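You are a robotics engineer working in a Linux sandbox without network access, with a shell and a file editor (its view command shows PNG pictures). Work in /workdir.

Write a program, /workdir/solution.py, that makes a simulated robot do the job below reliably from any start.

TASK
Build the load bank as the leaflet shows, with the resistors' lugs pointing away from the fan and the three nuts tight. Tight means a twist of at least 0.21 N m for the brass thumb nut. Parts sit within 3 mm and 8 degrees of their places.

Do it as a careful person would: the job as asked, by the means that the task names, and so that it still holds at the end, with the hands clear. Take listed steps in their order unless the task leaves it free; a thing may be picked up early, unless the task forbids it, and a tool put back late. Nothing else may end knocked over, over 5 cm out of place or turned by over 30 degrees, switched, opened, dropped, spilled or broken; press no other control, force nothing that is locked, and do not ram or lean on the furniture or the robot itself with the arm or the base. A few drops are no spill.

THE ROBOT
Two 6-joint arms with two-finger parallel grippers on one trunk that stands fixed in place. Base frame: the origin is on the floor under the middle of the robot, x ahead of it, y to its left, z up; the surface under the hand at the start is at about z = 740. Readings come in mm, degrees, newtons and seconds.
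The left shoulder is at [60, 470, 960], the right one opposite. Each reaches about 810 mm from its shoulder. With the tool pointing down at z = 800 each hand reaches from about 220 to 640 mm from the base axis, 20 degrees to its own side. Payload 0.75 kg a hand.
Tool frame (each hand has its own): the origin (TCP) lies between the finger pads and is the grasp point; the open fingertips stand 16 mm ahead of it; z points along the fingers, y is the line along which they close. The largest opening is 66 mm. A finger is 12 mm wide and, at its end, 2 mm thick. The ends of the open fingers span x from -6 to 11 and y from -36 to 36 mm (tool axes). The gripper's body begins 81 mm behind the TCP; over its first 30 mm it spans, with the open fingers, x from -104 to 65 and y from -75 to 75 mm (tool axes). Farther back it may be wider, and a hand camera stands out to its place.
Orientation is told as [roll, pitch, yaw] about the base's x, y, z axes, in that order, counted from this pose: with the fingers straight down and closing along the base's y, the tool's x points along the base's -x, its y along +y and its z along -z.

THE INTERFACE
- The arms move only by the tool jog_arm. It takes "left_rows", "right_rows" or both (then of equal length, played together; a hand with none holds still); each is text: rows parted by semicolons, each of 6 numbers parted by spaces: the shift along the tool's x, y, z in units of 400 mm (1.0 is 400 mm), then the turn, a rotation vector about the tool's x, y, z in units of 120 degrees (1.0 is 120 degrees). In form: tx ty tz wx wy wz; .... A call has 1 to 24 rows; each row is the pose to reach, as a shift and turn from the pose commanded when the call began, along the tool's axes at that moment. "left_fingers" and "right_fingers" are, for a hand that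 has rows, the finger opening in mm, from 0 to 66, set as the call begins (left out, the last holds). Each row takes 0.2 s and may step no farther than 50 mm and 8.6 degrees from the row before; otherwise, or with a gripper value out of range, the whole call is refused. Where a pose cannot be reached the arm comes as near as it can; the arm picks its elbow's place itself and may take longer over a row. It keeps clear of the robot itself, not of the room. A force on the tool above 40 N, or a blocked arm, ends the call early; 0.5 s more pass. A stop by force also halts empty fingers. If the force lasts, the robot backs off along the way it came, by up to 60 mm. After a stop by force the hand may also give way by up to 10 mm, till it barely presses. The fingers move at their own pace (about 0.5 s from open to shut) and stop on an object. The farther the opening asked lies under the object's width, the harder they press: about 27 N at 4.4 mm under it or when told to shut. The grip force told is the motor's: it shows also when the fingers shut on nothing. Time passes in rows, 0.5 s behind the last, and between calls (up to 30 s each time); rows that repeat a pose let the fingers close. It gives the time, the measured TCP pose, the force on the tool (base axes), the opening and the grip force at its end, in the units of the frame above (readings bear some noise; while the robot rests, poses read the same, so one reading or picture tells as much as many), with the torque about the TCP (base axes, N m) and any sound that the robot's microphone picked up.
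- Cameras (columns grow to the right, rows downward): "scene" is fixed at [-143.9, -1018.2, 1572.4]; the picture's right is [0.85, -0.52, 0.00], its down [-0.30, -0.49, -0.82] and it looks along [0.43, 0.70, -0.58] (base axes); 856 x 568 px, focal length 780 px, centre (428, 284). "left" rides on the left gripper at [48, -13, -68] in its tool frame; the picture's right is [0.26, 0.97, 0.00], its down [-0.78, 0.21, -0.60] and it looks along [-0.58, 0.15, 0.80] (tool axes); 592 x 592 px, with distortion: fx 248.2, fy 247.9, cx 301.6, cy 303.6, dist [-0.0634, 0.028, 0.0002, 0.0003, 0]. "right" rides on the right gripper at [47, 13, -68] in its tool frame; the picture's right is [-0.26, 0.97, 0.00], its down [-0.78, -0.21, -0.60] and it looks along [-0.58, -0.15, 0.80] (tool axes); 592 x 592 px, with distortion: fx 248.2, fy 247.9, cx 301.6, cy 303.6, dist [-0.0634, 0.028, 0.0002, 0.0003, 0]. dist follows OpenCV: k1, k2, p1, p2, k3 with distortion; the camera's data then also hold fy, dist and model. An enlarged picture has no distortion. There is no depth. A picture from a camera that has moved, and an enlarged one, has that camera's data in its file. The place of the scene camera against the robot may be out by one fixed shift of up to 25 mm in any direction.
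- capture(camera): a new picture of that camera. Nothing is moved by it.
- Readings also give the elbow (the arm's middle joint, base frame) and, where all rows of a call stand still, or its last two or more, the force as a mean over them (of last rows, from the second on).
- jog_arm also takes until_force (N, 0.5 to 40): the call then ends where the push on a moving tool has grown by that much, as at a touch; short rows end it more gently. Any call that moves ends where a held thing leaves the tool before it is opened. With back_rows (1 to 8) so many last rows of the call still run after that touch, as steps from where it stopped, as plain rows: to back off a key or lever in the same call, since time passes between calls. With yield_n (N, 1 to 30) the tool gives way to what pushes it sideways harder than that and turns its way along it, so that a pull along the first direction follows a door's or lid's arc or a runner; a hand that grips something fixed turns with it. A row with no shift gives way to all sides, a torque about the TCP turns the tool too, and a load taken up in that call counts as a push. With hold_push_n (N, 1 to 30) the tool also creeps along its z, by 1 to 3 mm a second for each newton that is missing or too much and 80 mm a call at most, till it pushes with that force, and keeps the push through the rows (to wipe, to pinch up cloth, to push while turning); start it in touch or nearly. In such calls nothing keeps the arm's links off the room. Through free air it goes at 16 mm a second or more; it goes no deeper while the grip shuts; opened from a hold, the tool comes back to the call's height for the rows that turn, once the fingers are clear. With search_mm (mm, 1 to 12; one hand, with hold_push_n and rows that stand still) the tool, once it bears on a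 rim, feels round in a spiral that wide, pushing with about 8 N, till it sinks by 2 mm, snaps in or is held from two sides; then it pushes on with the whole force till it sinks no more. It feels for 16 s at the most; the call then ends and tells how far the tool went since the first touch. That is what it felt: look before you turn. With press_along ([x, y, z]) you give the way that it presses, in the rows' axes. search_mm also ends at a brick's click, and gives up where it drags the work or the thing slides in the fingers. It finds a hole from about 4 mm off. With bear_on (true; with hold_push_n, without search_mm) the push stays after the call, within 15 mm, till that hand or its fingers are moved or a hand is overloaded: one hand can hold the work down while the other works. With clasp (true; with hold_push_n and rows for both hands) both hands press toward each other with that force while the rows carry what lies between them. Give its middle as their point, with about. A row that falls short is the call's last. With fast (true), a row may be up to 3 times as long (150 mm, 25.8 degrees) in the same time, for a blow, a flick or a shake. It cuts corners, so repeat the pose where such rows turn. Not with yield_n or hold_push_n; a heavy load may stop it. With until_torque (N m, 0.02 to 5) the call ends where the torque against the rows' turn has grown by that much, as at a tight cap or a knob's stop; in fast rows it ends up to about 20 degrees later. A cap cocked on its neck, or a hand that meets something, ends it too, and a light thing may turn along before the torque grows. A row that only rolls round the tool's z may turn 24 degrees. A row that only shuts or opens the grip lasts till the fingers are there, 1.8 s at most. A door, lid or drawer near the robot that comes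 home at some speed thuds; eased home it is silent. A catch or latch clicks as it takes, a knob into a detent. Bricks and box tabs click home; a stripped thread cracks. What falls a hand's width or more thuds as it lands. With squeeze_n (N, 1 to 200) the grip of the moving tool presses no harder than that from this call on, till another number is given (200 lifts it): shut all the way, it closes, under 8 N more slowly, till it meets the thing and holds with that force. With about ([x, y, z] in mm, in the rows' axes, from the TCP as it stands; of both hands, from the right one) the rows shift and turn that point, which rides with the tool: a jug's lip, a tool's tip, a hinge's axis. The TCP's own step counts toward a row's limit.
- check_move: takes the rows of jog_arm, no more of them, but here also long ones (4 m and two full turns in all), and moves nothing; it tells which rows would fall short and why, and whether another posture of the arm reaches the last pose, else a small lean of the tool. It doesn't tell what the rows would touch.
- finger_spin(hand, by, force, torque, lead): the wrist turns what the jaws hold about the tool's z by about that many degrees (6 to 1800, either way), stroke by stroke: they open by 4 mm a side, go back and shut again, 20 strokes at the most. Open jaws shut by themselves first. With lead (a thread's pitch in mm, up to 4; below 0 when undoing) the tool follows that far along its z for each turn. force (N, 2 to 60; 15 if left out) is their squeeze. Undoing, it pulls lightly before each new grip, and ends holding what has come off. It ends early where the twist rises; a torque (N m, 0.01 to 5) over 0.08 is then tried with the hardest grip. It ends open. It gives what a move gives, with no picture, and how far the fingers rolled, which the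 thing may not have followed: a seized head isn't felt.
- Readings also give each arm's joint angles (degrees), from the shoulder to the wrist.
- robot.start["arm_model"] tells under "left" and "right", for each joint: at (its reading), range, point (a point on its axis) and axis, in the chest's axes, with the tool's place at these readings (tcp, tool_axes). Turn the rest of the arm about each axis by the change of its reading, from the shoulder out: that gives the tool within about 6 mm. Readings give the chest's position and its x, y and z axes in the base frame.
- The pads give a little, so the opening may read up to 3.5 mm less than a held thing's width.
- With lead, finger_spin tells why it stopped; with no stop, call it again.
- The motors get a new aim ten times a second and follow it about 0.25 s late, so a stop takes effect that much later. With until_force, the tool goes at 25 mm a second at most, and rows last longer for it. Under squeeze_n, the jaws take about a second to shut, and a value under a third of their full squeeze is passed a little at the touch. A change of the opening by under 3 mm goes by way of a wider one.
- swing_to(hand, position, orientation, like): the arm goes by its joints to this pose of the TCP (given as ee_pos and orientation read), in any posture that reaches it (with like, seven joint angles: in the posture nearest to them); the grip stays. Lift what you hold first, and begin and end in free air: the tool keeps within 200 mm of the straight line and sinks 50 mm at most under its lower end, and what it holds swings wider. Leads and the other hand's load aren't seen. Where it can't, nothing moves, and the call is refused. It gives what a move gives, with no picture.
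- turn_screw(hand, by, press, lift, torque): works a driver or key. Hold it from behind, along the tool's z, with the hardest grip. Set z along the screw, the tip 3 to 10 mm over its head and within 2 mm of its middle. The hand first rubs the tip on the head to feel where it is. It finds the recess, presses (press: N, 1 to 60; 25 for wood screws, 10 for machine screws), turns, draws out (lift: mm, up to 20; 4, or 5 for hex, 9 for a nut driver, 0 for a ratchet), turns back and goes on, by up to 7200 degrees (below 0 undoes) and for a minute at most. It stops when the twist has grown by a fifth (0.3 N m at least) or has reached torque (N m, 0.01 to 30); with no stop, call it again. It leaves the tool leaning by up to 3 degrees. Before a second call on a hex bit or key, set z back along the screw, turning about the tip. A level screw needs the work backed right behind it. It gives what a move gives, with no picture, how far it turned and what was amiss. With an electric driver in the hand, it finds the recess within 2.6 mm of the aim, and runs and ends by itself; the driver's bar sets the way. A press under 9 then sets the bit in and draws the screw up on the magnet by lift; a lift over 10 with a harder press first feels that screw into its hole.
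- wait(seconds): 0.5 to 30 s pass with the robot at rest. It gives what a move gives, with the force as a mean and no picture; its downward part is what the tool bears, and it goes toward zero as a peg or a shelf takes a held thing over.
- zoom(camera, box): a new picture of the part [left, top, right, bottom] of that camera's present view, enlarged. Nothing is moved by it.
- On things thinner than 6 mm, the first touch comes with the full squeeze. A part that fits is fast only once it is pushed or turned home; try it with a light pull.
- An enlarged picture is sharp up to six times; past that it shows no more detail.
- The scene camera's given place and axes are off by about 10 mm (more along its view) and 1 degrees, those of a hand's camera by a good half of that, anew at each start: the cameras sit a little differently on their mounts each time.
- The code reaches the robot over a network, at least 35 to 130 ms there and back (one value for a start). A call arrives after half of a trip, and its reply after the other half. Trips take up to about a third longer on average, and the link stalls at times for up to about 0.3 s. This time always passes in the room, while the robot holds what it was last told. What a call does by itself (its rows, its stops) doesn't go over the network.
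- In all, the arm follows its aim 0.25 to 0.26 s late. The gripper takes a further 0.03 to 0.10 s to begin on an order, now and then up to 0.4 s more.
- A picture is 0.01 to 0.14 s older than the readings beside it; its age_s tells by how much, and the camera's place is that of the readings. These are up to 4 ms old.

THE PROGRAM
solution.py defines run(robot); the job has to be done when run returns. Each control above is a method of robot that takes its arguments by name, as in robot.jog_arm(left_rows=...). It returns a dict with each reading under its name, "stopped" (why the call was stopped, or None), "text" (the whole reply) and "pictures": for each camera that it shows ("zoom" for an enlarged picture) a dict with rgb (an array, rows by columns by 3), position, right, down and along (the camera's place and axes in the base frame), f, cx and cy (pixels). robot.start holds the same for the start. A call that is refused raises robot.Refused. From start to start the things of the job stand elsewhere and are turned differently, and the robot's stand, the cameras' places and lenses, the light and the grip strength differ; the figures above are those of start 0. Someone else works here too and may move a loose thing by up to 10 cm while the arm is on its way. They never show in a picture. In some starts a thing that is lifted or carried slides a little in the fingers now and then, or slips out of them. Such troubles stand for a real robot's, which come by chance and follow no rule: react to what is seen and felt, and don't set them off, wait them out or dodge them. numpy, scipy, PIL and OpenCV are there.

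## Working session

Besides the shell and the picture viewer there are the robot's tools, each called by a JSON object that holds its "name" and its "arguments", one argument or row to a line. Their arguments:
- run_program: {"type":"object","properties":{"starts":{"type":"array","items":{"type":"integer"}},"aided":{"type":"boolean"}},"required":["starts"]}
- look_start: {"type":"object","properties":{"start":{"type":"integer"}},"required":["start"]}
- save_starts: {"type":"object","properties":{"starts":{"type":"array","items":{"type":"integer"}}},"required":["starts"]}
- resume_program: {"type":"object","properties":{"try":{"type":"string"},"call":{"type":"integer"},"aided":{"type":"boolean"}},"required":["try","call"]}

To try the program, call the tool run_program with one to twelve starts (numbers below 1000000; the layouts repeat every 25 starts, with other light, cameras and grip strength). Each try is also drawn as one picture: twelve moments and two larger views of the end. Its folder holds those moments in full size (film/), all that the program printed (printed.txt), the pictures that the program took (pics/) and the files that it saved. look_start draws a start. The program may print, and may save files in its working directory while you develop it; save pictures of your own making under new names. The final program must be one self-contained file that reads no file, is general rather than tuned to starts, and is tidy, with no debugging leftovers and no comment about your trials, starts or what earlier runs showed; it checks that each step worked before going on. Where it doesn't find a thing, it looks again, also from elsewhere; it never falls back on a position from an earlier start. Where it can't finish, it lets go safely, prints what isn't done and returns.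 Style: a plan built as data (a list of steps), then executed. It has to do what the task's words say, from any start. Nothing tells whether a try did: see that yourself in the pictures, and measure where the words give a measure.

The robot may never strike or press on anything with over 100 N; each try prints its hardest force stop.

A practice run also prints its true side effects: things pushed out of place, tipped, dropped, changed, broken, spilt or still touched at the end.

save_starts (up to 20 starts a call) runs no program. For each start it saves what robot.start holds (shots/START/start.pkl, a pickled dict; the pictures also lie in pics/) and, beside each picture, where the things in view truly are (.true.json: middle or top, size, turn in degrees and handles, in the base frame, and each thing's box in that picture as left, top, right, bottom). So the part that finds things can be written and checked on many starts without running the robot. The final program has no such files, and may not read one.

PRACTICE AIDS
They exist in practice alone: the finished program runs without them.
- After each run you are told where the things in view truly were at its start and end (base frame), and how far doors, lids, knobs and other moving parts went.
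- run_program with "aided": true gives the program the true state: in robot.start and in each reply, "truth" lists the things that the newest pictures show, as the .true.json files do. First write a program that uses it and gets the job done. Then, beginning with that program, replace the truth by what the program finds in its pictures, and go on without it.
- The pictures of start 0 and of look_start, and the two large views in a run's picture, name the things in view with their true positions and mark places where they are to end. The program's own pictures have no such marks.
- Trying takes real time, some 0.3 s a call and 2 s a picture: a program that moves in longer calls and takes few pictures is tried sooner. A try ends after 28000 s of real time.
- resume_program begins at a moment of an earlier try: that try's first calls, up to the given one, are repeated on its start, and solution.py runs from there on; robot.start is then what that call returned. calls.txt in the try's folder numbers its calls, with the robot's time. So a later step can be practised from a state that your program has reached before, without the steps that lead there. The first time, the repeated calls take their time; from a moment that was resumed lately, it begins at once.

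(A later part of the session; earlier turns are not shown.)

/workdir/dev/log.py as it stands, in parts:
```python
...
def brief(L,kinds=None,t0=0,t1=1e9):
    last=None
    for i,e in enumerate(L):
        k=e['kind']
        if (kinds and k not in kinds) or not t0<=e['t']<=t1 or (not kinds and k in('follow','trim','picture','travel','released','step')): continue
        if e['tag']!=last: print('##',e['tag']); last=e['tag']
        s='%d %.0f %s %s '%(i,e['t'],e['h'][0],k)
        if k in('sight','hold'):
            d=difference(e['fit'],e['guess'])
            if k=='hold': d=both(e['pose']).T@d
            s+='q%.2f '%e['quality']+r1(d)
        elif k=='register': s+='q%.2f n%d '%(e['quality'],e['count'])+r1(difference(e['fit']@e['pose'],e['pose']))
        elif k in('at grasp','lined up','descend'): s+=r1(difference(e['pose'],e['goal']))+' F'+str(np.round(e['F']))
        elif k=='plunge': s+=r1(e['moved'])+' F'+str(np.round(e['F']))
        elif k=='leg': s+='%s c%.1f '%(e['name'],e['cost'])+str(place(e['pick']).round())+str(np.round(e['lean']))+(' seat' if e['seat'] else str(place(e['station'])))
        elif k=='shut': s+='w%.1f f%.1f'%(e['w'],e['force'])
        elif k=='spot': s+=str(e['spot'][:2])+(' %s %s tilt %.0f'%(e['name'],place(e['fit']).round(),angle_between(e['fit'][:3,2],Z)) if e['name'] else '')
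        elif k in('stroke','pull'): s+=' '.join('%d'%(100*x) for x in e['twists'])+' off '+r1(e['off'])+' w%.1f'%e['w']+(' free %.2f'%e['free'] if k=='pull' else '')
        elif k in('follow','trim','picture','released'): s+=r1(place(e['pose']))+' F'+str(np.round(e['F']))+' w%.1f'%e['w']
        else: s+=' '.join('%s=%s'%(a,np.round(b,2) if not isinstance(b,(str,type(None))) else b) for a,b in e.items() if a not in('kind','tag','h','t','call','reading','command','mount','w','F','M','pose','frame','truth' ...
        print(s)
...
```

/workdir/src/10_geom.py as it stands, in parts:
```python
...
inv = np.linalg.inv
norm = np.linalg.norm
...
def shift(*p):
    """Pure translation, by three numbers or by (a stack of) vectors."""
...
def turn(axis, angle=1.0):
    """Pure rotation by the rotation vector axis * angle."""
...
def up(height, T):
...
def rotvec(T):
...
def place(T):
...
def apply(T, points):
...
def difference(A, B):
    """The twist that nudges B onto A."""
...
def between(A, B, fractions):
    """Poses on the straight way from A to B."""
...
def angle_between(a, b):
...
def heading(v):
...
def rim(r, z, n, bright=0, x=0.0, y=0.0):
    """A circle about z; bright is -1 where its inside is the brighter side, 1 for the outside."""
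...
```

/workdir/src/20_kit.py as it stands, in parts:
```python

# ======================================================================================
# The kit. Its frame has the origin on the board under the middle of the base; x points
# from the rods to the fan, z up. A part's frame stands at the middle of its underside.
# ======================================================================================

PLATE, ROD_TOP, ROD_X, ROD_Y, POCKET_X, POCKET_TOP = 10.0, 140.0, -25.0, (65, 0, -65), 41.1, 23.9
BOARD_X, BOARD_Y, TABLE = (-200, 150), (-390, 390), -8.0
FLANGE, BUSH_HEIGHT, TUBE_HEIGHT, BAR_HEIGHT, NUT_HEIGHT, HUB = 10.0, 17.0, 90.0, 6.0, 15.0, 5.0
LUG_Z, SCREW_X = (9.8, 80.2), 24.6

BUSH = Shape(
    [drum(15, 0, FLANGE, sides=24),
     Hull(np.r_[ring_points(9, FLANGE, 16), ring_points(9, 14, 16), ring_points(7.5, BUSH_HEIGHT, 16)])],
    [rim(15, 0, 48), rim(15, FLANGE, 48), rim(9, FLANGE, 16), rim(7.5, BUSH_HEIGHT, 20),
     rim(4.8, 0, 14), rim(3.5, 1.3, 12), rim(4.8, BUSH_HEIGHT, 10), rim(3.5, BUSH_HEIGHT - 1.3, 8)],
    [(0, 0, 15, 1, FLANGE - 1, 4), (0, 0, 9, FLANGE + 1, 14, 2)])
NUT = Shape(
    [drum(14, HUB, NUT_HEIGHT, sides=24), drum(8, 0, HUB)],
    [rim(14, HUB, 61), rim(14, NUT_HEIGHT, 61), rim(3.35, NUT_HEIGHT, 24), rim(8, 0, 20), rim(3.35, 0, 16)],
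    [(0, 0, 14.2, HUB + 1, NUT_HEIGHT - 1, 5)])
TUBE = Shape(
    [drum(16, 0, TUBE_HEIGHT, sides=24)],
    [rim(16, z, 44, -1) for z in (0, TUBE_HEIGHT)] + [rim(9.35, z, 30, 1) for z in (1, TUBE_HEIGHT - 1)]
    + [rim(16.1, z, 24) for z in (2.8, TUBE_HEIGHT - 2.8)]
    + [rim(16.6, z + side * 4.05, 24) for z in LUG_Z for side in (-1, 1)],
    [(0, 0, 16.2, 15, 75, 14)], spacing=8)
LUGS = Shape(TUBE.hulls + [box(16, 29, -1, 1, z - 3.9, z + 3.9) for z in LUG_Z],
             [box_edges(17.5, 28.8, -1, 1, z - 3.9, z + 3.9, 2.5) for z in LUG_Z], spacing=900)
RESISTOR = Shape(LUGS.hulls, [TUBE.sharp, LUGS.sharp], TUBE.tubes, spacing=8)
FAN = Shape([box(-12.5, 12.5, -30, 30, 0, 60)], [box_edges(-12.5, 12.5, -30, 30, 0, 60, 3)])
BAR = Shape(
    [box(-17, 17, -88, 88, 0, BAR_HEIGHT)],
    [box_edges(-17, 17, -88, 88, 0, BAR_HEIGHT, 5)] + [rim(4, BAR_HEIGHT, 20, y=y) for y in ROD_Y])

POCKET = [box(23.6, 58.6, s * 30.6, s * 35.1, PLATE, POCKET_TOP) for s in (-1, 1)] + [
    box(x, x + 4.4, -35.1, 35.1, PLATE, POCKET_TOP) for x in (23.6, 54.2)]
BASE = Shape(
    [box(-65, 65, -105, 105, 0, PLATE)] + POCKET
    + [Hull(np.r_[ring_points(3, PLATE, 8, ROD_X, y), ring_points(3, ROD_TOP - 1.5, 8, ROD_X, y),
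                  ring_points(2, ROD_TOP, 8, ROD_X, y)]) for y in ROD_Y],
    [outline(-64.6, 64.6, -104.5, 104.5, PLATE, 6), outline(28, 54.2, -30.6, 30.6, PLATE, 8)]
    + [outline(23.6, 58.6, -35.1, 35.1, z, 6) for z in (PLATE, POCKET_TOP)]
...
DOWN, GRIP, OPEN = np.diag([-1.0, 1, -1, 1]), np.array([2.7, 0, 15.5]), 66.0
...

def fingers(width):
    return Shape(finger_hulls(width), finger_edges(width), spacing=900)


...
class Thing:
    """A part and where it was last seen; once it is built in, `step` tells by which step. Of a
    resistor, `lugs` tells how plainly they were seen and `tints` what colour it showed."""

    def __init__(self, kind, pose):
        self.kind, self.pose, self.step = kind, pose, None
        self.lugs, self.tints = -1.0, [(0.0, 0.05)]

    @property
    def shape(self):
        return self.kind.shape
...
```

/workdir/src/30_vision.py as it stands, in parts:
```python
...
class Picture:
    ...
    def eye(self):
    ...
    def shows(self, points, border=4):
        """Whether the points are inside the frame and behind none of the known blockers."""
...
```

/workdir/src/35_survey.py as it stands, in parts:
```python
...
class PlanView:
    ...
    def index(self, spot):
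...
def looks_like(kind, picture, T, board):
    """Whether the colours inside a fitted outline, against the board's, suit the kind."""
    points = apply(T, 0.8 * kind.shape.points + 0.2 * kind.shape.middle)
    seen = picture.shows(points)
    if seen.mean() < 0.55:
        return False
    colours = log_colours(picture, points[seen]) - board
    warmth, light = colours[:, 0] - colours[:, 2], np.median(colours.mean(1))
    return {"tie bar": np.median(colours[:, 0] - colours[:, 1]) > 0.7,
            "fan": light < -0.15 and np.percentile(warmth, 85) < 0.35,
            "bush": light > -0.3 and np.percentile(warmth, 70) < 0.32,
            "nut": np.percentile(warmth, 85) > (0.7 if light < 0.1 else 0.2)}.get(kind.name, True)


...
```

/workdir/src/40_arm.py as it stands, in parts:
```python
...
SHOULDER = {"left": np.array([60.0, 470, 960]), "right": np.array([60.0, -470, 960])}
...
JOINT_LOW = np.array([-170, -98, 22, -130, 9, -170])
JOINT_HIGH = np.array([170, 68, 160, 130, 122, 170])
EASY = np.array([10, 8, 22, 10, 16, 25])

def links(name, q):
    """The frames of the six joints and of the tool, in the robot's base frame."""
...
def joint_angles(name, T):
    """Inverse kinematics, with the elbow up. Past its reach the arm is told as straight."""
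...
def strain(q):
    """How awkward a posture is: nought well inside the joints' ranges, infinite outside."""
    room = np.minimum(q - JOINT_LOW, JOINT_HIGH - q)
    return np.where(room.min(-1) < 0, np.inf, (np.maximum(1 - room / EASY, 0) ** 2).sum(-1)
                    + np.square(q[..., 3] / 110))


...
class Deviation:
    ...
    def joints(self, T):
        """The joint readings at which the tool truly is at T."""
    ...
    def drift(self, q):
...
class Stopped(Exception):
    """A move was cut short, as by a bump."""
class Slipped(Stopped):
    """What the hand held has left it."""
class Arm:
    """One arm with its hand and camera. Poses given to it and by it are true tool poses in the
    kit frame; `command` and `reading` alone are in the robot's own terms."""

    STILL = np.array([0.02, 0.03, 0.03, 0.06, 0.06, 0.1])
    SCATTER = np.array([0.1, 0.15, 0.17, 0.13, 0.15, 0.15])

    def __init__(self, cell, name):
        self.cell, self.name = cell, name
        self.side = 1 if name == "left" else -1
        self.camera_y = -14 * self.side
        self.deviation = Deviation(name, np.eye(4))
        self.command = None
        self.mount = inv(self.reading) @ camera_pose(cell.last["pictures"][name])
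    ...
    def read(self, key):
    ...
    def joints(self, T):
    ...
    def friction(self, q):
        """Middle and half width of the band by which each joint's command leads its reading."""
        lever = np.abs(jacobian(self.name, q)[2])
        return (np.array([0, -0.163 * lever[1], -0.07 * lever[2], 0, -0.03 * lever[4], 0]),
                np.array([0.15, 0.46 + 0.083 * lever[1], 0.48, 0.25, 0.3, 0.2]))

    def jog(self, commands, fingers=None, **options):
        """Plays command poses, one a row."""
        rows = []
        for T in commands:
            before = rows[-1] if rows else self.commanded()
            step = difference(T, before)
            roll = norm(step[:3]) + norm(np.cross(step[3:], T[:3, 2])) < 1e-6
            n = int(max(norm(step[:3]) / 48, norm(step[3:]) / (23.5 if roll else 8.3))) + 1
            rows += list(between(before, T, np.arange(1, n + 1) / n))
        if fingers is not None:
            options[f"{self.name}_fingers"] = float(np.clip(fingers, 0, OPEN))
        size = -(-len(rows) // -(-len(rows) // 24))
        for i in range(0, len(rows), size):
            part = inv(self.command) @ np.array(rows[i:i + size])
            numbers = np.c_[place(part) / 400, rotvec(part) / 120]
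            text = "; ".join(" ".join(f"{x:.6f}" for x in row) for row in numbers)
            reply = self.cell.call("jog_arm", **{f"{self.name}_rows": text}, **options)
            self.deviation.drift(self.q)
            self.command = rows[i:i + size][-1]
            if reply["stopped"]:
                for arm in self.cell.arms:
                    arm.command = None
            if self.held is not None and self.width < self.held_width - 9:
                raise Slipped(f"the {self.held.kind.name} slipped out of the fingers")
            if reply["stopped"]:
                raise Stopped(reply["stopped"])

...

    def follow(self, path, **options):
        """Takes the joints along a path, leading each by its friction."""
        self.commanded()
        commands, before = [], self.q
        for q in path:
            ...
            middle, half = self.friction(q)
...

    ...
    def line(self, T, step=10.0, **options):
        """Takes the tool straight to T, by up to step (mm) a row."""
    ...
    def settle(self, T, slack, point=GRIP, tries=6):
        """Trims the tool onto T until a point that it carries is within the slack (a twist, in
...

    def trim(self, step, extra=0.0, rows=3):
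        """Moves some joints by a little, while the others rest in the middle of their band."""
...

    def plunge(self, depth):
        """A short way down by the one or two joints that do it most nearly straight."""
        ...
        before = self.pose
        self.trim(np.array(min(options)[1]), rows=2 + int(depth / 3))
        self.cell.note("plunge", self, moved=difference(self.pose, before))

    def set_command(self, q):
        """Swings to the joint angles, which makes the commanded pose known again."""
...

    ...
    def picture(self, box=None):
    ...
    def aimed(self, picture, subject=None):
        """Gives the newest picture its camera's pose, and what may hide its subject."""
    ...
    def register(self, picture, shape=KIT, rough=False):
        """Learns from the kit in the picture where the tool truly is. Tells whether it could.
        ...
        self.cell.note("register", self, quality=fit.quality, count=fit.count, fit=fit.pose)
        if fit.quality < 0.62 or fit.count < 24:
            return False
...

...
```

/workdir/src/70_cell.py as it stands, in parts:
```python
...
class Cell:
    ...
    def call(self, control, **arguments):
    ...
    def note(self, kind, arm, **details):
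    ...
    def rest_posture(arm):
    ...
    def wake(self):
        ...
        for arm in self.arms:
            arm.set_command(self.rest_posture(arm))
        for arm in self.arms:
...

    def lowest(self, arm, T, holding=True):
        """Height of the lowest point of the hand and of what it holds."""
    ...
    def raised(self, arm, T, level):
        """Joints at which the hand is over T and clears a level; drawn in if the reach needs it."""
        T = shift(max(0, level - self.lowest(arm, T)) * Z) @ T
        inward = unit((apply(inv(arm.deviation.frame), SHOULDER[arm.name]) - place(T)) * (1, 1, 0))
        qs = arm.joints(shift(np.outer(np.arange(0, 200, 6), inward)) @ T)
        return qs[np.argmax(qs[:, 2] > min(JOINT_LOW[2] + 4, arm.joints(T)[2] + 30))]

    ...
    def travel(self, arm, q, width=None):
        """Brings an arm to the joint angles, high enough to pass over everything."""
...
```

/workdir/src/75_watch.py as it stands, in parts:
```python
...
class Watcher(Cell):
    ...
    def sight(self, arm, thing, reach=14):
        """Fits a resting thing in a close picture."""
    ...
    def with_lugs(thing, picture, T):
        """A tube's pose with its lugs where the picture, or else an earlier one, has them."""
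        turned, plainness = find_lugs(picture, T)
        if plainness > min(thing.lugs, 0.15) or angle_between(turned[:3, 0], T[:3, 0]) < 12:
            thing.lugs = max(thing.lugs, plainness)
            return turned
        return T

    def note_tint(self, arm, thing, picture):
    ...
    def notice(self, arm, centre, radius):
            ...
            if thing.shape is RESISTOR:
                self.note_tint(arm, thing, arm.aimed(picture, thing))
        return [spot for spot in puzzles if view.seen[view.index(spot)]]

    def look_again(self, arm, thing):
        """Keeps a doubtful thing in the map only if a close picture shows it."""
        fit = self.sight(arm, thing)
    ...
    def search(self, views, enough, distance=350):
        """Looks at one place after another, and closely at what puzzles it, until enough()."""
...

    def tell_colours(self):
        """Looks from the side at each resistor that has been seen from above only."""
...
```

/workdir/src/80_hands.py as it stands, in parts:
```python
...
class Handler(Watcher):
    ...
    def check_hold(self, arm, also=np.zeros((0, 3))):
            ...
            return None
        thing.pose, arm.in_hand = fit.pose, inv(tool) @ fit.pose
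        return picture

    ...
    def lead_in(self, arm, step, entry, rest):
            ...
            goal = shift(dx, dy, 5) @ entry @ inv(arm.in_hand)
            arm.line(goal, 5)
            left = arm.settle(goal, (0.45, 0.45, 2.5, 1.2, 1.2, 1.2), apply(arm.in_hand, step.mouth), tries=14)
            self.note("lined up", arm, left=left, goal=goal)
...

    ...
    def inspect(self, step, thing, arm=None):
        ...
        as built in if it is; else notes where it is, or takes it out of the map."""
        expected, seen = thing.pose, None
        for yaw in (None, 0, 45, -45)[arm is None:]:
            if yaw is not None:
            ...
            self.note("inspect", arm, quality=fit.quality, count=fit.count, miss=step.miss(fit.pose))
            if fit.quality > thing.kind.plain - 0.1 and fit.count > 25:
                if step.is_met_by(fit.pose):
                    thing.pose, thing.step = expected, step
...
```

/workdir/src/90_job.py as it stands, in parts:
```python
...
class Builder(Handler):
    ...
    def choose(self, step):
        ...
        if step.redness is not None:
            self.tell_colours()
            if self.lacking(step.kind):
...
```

```bash
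cd /workdir
cp -r src /tmp/src_016; python3 - <<'E'
def edit(p,*pairs):
    s=open(p).read()
    for a,b in pairs:
        if isinstance(a,tuple):
            i=s.index(a[0]); j=s.index(a[1],i) if a[1] else len(s); s=s[:i]+b+s[j:]
        else:
            assert s.count(a)==1,(p,a,s.count(a)); s=s.replace(a,b)
    open(p,'w').write(s)
import inspect
open('/workdir/dev/ed.py','w').write('''def edit(p,*pairs):
    p='/workdir/src/'+p; s=open(p).read()
    for a,b in pairs:
        if isinstance(a,tuple):
            i=s.index(a[0]); j=s.index(a[1],i) if a[1] else len(s); s=s[:i]+b+s[j:]
        else:
            assert s.count(a)==1,(p,a,s.count(a)); s=s.replace(a,b)
    open(p,'w').write(s)
''')
edit('src/40_arm.py',
("EASY = np.array([10, 8, 22, 10, 16, 25])","EASY = np.array([10, 8, 12, 10, 16, 25])\nSTRETCHED = 46.0  # with the elbow straighter than this the arm is unsteady, and its friction reads as a bump"),
("                    + np.square(q[..., 3] / 110))","                    + np.square(q[..., 3] / 110) + 0.45 * np.square(np.maximum(STRETCHED + 14 - q[..., 2], 0) / 14))"),
("SCATTER = np.array([0.1, 0.15, 0.17, 0.13, 0.15, 0.15])","SCATTER = np.array([0.09, 0.12, 0.25, 0.12, 0.15, 0.15])"),
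("0.46 + 0.083 * lever[1], 0.48, 0.25, 0.3, 0.2]))","0.46 + 0.083 * lever[1], 0.36, 0.23, 0.27, 0.2]))"),
(("    def jog(self","    def follow("),'''    def jog(self, commands, fingers=None):
        """Plays command poses, one a row."""
        rows = []
        for T in commands:
            before = rows[-1] if rows else self.commanded()
            step = difference(T, before)
            n = int(max(norm(step[:3]) / 48, norm(step[3:]) / 8.3)) + 1
            rows += list(between(before, T, np.arange(1, n + 1) / n))
        options = {} if fingers is None else {f"{self.name}_fingers": float(np.clip(fingers, 0, OPEN))}
        size = -(-len(rows) // -(-len(rows) // 24))
        for i in range(0, len(rows), size):
            part = inv(self.command) @ np.array(rows[i:i + size])
            numbers = np.c_[place(part) / 400, rotvec(part) / 120]
            text = "; ".join(" ".join(f"{x:.6f}" for x in row) for row in numbers)
            self.arrive(rows[i:i + size][-1], self.cell.call("jog_arm", **{f"{self.name}_rows": text}, **options))

    def ask_swing(self, q):
        """Asks for a move straight by the joints. Gives the reply, or None if it is refused."""
        T = links(self.name, q)[-1]
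        angles = Rotation.from_matrix((T @ DOWN)[:3, :3]).as_euler("xyz", degrees=True)
        try:
            return self.cell.call("swing_to", hand=self.name, position=place(T).tolist(),
                                  orientation=angles.tolist(), like=np.insert(q, 2, 0).tolist())
        except self.cell.robot.Refused:
            return None

    def swing(self, q):
        """Gives the joints new commands. That is steadier than rows, which shake a little."""
        reply = self.ask_swing(q)
        if reply is None:
            self.jog([links(self.name, q)[-1]])
        else:
            self.arrive(links(self.name, q)[-1], reply)

    def arrive(self, command, reply):
        """Takes note of how a move ended."""
        self.deviation.drift(self.q)
        self.command = command
        if reply["stopped"]:
            for arm in self.cell.arms:
                arm.command = None
        if self.held is not None and self.width < self.held_width - 9:
            raise Slipped(f"the {self.held.kind.name} slipped out of the fingers")
        if reply["stopped"]:
            raise Stopped(reply["stopped"])

    def commanded(self):
        """The pose that the arm was last told. A stop changes it, so then it is told anew."""
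        if self.command is None:
            q = self.q + self.friction(self.q)[0]
            reply = self.ask_swing(q)
            self.command = self.reading if reply is None or reply["stopped"] else links(self.name, q)[-1]
            self.way = np.zeros(6)
        return self.command

    def roll(self, angle):
        """Turns the hand clockwise by its last joint alone."""
        self.swing(joint_angles(self.name, self.commanded()) + angle * np.eye(6)[5])

'''),
(("    def trim(self","    def plunge("),'''    def trim(self, step=np.zeros(6), extra=0.0):
        """Moves some joints by a little, while the others rest in the middle of their band."""
        q = self.q
        middle, half = self.friction(q)
        self.way = np.sign(step)
        self.swing(q + middle + self.way * (half + extra) + step)
        self.cell.note("trim", self, before=q, step=step, extra=extra)

'''),
("self.trim(np.array(min(options)[1]), rows=2 + int(depth / 3))","self.trim(np.array(min(options)[1]))"),
(("    def set_command(self","    def fingers("),""),
("if fit.quality < 0.62 or fit.count < 24:","if fit.quality < 0.62 or fit.count < (24 if fit.quality < 0.85 else 14):"),
)
edit('src/70_cell.py',
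("arm.set_command(self.rest_posture(arm))","arm.swing(self.rest_posture(arm))"),
('''        T = shift(max(0, level - self.lowest(arm, T)) * Z) @ T
''','''        bend = min(STRETCHED, arm.joints(T)[2] - 0.5)
        T = up(max(0, level - self.lowest(arm, T)), T)
'''),
("np.arange(0, 200, 6), inward","np.arange(0, 200, 2), inward"),
("qs[:, 2] > min(JOINT_LOW[2] + 4, arm.joints(T)[2] + 30))]","qs[:, 2] > max(bend, JOINT_LOW[2]))]"),
)
edit('src/75_watch.py',
('''        if plainness > min(thing.lugs, 0.15) or angle_between(turned[:3, 0], T[:3, 0]) < 12:
            thing.lugs = max(thing.lugs, plainness)
            return turned
        return T
''','''        if plainness > 0.5 or not thing.lugs:
            thing.lugs = plainness > 0.5
            return turned
        return T
'''),
('''                self.note_tint(arm, thing, arm.aimed(picture, thing))
''','''                self.note_tint(arm, thing, arm.aimed(picture, thing))
                if not thing.lugs and norm((thing.middle - centre)[:2]) < radius and picture.shows(thing.middle[None])[0]:
                    fit = self.sight(arm, thing)
                    thing.pose = fit.pose if thing.lugs else thing.pose
'''),
(("    def tell_colours",None),'''    def study_resistors(self):
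        """Looks from other sides at each resistor whose colour or lugs have not shown yet."""
        for off in (0, 190), (0, -190), (-150, 0), (70, 0), (60, 110), (60, -110):
            for thing in self.loose:
                known = thing.lugs and max(squareness for _, squareness in thing.tints) > 0.34
                if thing.shape is RESISTOR and thing in self.things and not known:
                    self.search([(np.r_[thing.middle[:2] + off, 0], 0)], lambda: False)
'''))
edit('src/20_kit.py',("self.lugs, self.tints = -1.0,","self.lugs, self.tints = False,"),("`lugs` tells how plainly they were seen","`lugs` tells whether they have been seen"))
edit('src/90_job.py',("self.tell_colours()","self.study_resistors()"))
edit('src/35_survey.py',
('''"nut": np.percentile(warmth, 85) > (0.7 if light < 0.1 else 0.2)}''','''"nut": np.percentile(warmth, 85) > (0.7 if light < 0.1 else 0.2)
            and np.median(colours[:, 0] - colours[:, 1]) < 0.85}'''))
edit('src/80_hands.py',
('''        thing.pose, arm.in_hand = fit.pose, inv(tool) @ fit.pose
''','''        thing.pose = self.with_lugs(thing, picture, fit.pose) if thing.shape is RESISTOR else fit.pose
        arm.in_hand = inv(tool) @ thing.pose
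'''),
('''            arm.line(goal, 5)
''','''            arm.line(up(3, goal), 5)
'''),
('''        expected, seen = thing.pose, None
        for yaw in (None, 0, 45, -45)[arm is None:]:''','''        expected, seen, thing.lugs = thing.pose, None, False
        for yaw in (None, 0, 45, -45)[arm is None:]:'''),
('''            if fit.quality > thing.kind.plain - 0.1 and fit.count > 25:
''','''            if fit.quality > thing.kind.plain - 0.1 and fit.count > 25 and (thing.lugs or thing.shape is not RESISTOR):
'''))
open('src/85_nuts.py','w').write('''

# ======================================================================================
# Turning the nuts.
# ======================================================================================

TIGHT, AMPLE = 0.21, 0.30  # N m: what the job asks for, and where the hand stops turning
NUT_OPENING, ROLL = 37.0, 161.0  # the fingers' opening, and how far the wrist rolls either way


class Nut:
    """A nut on its rod, and the hand that turns it. The hand turns by its last joint alone; for
    a far rod it leans, and the pads rock on the nut's rim."""

    def __init__(self, cell, thing):
        self.cell, self.thing, self.step = cell, thing, thing.step
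        options = []
        for arm, lean in itertools.product(cell.arms, range(25)):
            away = heading(thing.middle - apply(inv(arm.deviation.frame), SHOULDER[arm.name]))
            R = turn(Z, away) @ turn(Y, -lean) @ DOWN
            q = arm.joints(shift(thing.middle) @ R @ shift(0, 0, -GRIP[2]))
            options.append((strain(q) + np.square(lean / 11) + 0.2 * (arm is not cell.active), arm, R, lean))
        _, self.arm, self.attitude, self.lean = min(options, key=lambda option: option[0])
        self.free = []  # twist readings while it runs freely

    @property
    def gap(self):
        return place(self.thing.pose)[2] - self.step.floor

    def window(self):
        """How far past the middle of the rim the fingertips belong, and the slack in that:
        both have to be on the rim, and neither on the bar."""
        sine, cosine = np.sin(np.radians(self.lean)), np.cos(np.radians(self.lean))
        least, most = max(0.5, 14 * sine - 5 * cosine + 2), min(7, (max(self.gap, 0) + 9.7 - 21 * sine) / cosine)
        return (least + most) / 2, np.clip((most - least) / 2 - 0.8, 0.9, 1.8)

    def tool(self, roll):
        """The pose with the fingertips round the nut."""
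        middle = place(self.thing.pose) + (HUB + NUT_HEIGHT) / 2 * Z
        return shift(middle) @ self.attitude @ turn(Z, roll) @ shift(0, 0, self.window()[0] - GRIP[2])

    def measure(self):
        """Finds the nut against the hand."""
        fit = self.cell.sight(self.arm, self.thing, 7)
        if fit.quality < 0.4:
            raise Stopped("the nut cannot be made out")
        self.thing.pose = shift(apply(fit.pose, (0, 0, NUT_HEIGHT)) - NUT_HEIGHT * Z)

    def approach(self):
        """Brings the open fingers down round the nut."""
        arm, cell = self.arm, self.cell
        cell.travel(arm, arm.joints(self.tool(-ROLL) @ shift(0, 0, -36)), NUT_OPENING + 6)
        arm.register(arm.picture(), BASE)
        self.measure()
        above = self.tool(-ROLL) @ shift(0, 0, -16)
        arm.line(above)
        arm.settle(above, (2, 2, 3, 1.5, 1.5, 5), tries=4)
        arm.plunge(place(arm.pose)[2] - place(self.tool(-ROLL))[2] - 2)

    def grip(self, roll):
        """Rolls the open hand round, centres it on the nut and shuts it."""
        arm = self.arm
        arm.trim((arm.joints(self.tool(roll)) - arm.q) * np.eye(6)[5])
        for _ in range(3):
            self.measure()
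            before = arm.pose
            left = arm.settle(self.tool(roll), (0.8, 0.8, self.window()[1], 1.5, 1.5, 6), GRIP[2] * Z, tries=8)
            if left < 1.5 and norm(place(arm.pose) - place(before)) < 6:
                break
        if left > 2.5:
            raise Stopped("the hand cannot be centred on the nut")
        if arm.way[:5].any():
            arm.trim()
        arm.fingers(0)
        self.cell.note("nut grip", arm, gap=self.gap, left=left, force=arm.read("gripper_force"), lean=self.lean)
        if not 24 < arm.width < 31:
            raise Stopped("the fingers did not shut on the nut")

    def stroke(self, press):
        """Turns the nut by the wrist's whole range, or until it is tight: the twist is ample, or
        the fingers ride over the knurl. Gives the greatest twist that it bore."""
        arm, turned, twists = self.arm, 0.0, [0.0]
        self.grip(-ROLL)
        width = arm.width
        if press:
            arm.plunge(press)
        while turned < 2 * ROLL:
            free = np.median(self.free + [0.08, 0.08])
            angle = 7 if max(twists[-3:]) > 0.09 or turned < 14 and self.gap < 1.7 else 22 if self.gap < 2.3 else 81
            arm.roll(min(angle, 2 * ROLL - turned))
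            turned += angle
            twists.append(arm.twist - free)
            if twists[-1] < 0.07:
                self.free.append(arm.twist)
            rides = max(twists) > TIGHT - 0.04 and twists[-1] < max(twists) - 0.11
            if np.mean(twists[-2:]) > AMPLE or twists[-1] > AMPLE + 0.05 or rides or arm.width < width - 2.6:
                break
        self.cell.note("stroke", arm, twists=np.array(twists), free=free, off=difference(arm.pose, self.tool(0))[:3])
        arm.fingers(NUT_OPENING)
        return max(twists)

    def back_off(self):
        self.grip(ROLL)
        self.arm.roll(-200)
        self.arm.fingers(NUT_OPENING)

    def screw(self):
        """Runs the nut down and pulls it tight. Tells whether it is seated and tight."""
        self.approach()
        gaps, best, pulls = [], 0.0, 0
        while len(gaps) < 22 and pulls < 3 and best < AMPLE - 0.03:
            idle = len(gaps) >= 3 and gaps[-3] - self.gap < 0.7
            twist = self.stroke(press=4 if idle and self.gap > 2 else 2 if self.gap > 6.2 and len(gaps) < 2 else 0)
            gaps.append(self.gap)
            if twist > TIGHT - 0.04 and self.gap > 2.8:
                self.back_off()
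            elif twist > TIGHT - 0.04:
                best, pulls = max(best, twist), pulls + 1
        self.arm.fingers(NUT_OPENING + 6)
        self.arm.line(up(14, self.arm.pose) @ shift(0, 0, -10))
        self.cell.note("nut done", self.arm, best=best, gap=self.gap)
        return best > TIGHT + 0.02
''')
E
sed -i "s/(' free %.2f'%e\['free'\] if k=='pull' else '')/(' free %.2f'%e['free'] if 'free' in e else '')/" dev/log.py
grep -n "options" src/40_arm.py | head -20; cat dev/a19.py
```

```text
190:        options = {} if fingers is None else {f"{self.name}_fingers": float(np.clip(fingers, 0, OPEN))}
196:            self.arrive(rows[i:i + size][-1], self.cell.call("jog_arm", **{f"{self.name}_rows": text}, **options))
241:    def follow(self, path, **options):
250:        self.jog(commands, **options)
267:    def sweep(self, q, **options):
269:        self.follow(self.spaced(np.array([self.q, q]), 32, ease=True), **options)
271:    def line(self, T, step=10.0, **options):
275:        self.follow(self.joints(between(self.pose, T, eased(n))), **options)
288:            options = []
292:                options.append((norm(error - A @ step) ** 2 + norm(A * self.SCATTER) ** 2 + 9 * (sum(used) == 0),
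294:            step = np.array(min(options)[1])
312:        options = []
317:            options.append((norm(miss) ** 2 + norm((J * self.SCATTER)[:2, used]) ** 2, tuple(step)))
319:        self.trim(np.array(min(options)[1]))
exec(open('/workdir/dev/replay.py').read()); exec(open('/workdir/dev/truthmap.py').read())
c=Mock('008_start0')
for st in map(int,sys.argv[1:]):
    B,things=things_from(truth_of(st)); print('start',st,B,len(things))
    for a in c.arms.values(): a.deviation=Deviation(a.name,shift(B))
    for step in STEPS:
        out=''; t=time.time()
        cand=[x for x in things if x.kind is step.kind and x.step is None and (step.kind.name!='bush' or (x.pose[2,2]>0)==(step.seat[2,2]>0))]
        for n in range(4):
            legs=[l for l in(Planner(c.arms.values(),things,x).plan(step.goals()) for x in cand) if l]
            if not legs: out+=' NONE'; break
            l=min(legs,key=lambda l:l.cost); cand=[l.thing]; T=l.station.pose@l.grasp
            out+=' | %s c%.1f lean%.0f/%.0f az%.0f o%.0f %s'%(l.arm.name[0],l.cost,lean_of(l.thing.pose@l.grasp),lean_of(T),heading(-T[:3,0]),l.opening,'drop%.0f'%(l.station.pose-step.seat)[2,3] if l.station.seat else place(l.station.pose)[:2].round())
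            l.thing.pose=l.station.pose
            if l.station.seat: l.thing.pose=step.seat; l.thing.step=step; break
        print(' ',step.title[:22].ljust(22),'%4.1fs'%(time.time()-t),out)
```

```bash
cd /workdir && wc -l src/*.py && cat build.sh && ./build.sh dev/logs.py && python3 -c "import solution; print('ok')"
```

```text
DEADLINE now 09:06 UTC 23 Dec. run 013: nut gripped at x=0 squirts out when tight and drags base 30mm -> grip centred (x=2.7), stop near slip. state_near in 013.
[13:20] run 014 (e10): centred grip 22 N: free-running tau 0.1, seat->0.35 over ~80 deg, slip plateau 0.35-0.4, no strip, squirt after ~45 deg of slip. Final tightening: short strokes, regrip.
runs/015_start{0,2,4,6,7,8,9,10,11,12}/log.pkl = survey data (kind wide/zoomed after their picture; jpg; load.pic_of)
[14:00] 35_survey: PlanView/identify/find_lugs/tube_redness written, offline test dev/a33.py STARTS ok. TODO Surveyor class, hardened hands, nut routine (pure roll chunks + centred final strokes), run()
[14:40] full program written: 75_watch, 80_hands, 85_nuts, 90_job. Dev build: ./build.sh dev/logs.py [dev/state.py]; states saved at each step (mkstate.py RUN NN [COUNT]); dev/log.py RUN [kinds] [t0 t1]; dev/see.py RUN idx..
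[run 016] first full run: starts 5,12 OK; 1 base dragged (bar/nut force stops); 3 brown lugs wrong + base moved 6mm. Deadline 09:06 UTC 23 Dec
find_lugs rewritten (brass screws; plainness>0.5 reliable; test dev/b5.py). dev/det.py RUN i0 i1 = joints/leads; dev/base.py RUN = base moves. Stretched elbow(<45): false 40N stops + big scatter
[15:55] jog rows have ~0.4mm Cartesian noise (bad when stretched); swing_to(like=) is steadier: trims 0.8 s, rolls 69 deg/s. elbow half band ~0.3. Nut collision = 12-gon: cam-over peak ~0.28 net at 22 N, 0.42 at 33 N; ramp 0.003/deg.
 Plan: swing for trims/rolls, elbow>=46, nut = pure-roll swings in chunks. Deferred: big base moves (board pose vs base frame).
   223 src/10_geom.py
   182 src/20_kit.py
   183 src/30_vision.py
   278 src/35_survey.py
   408 src/40_arm.py
   197 src/50_plan.py
    57 src/60_steps.py
   139 src/70_cell.py
   145 src/75_watch.py
   205 src/80_hands.py
   122 src/85_nuts.py
   180 src/90_job.py
  2319 total
#!/bin/bash
# build.sh [extra files]: src/*.py + extras -> solution.py
cd /workdir; cat src/*.py "$@" > solution.py && python3 -c "import ast;ast.parse(open('solution.py').read())" && wc -l solution.py
2363 solution.py
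ok
```

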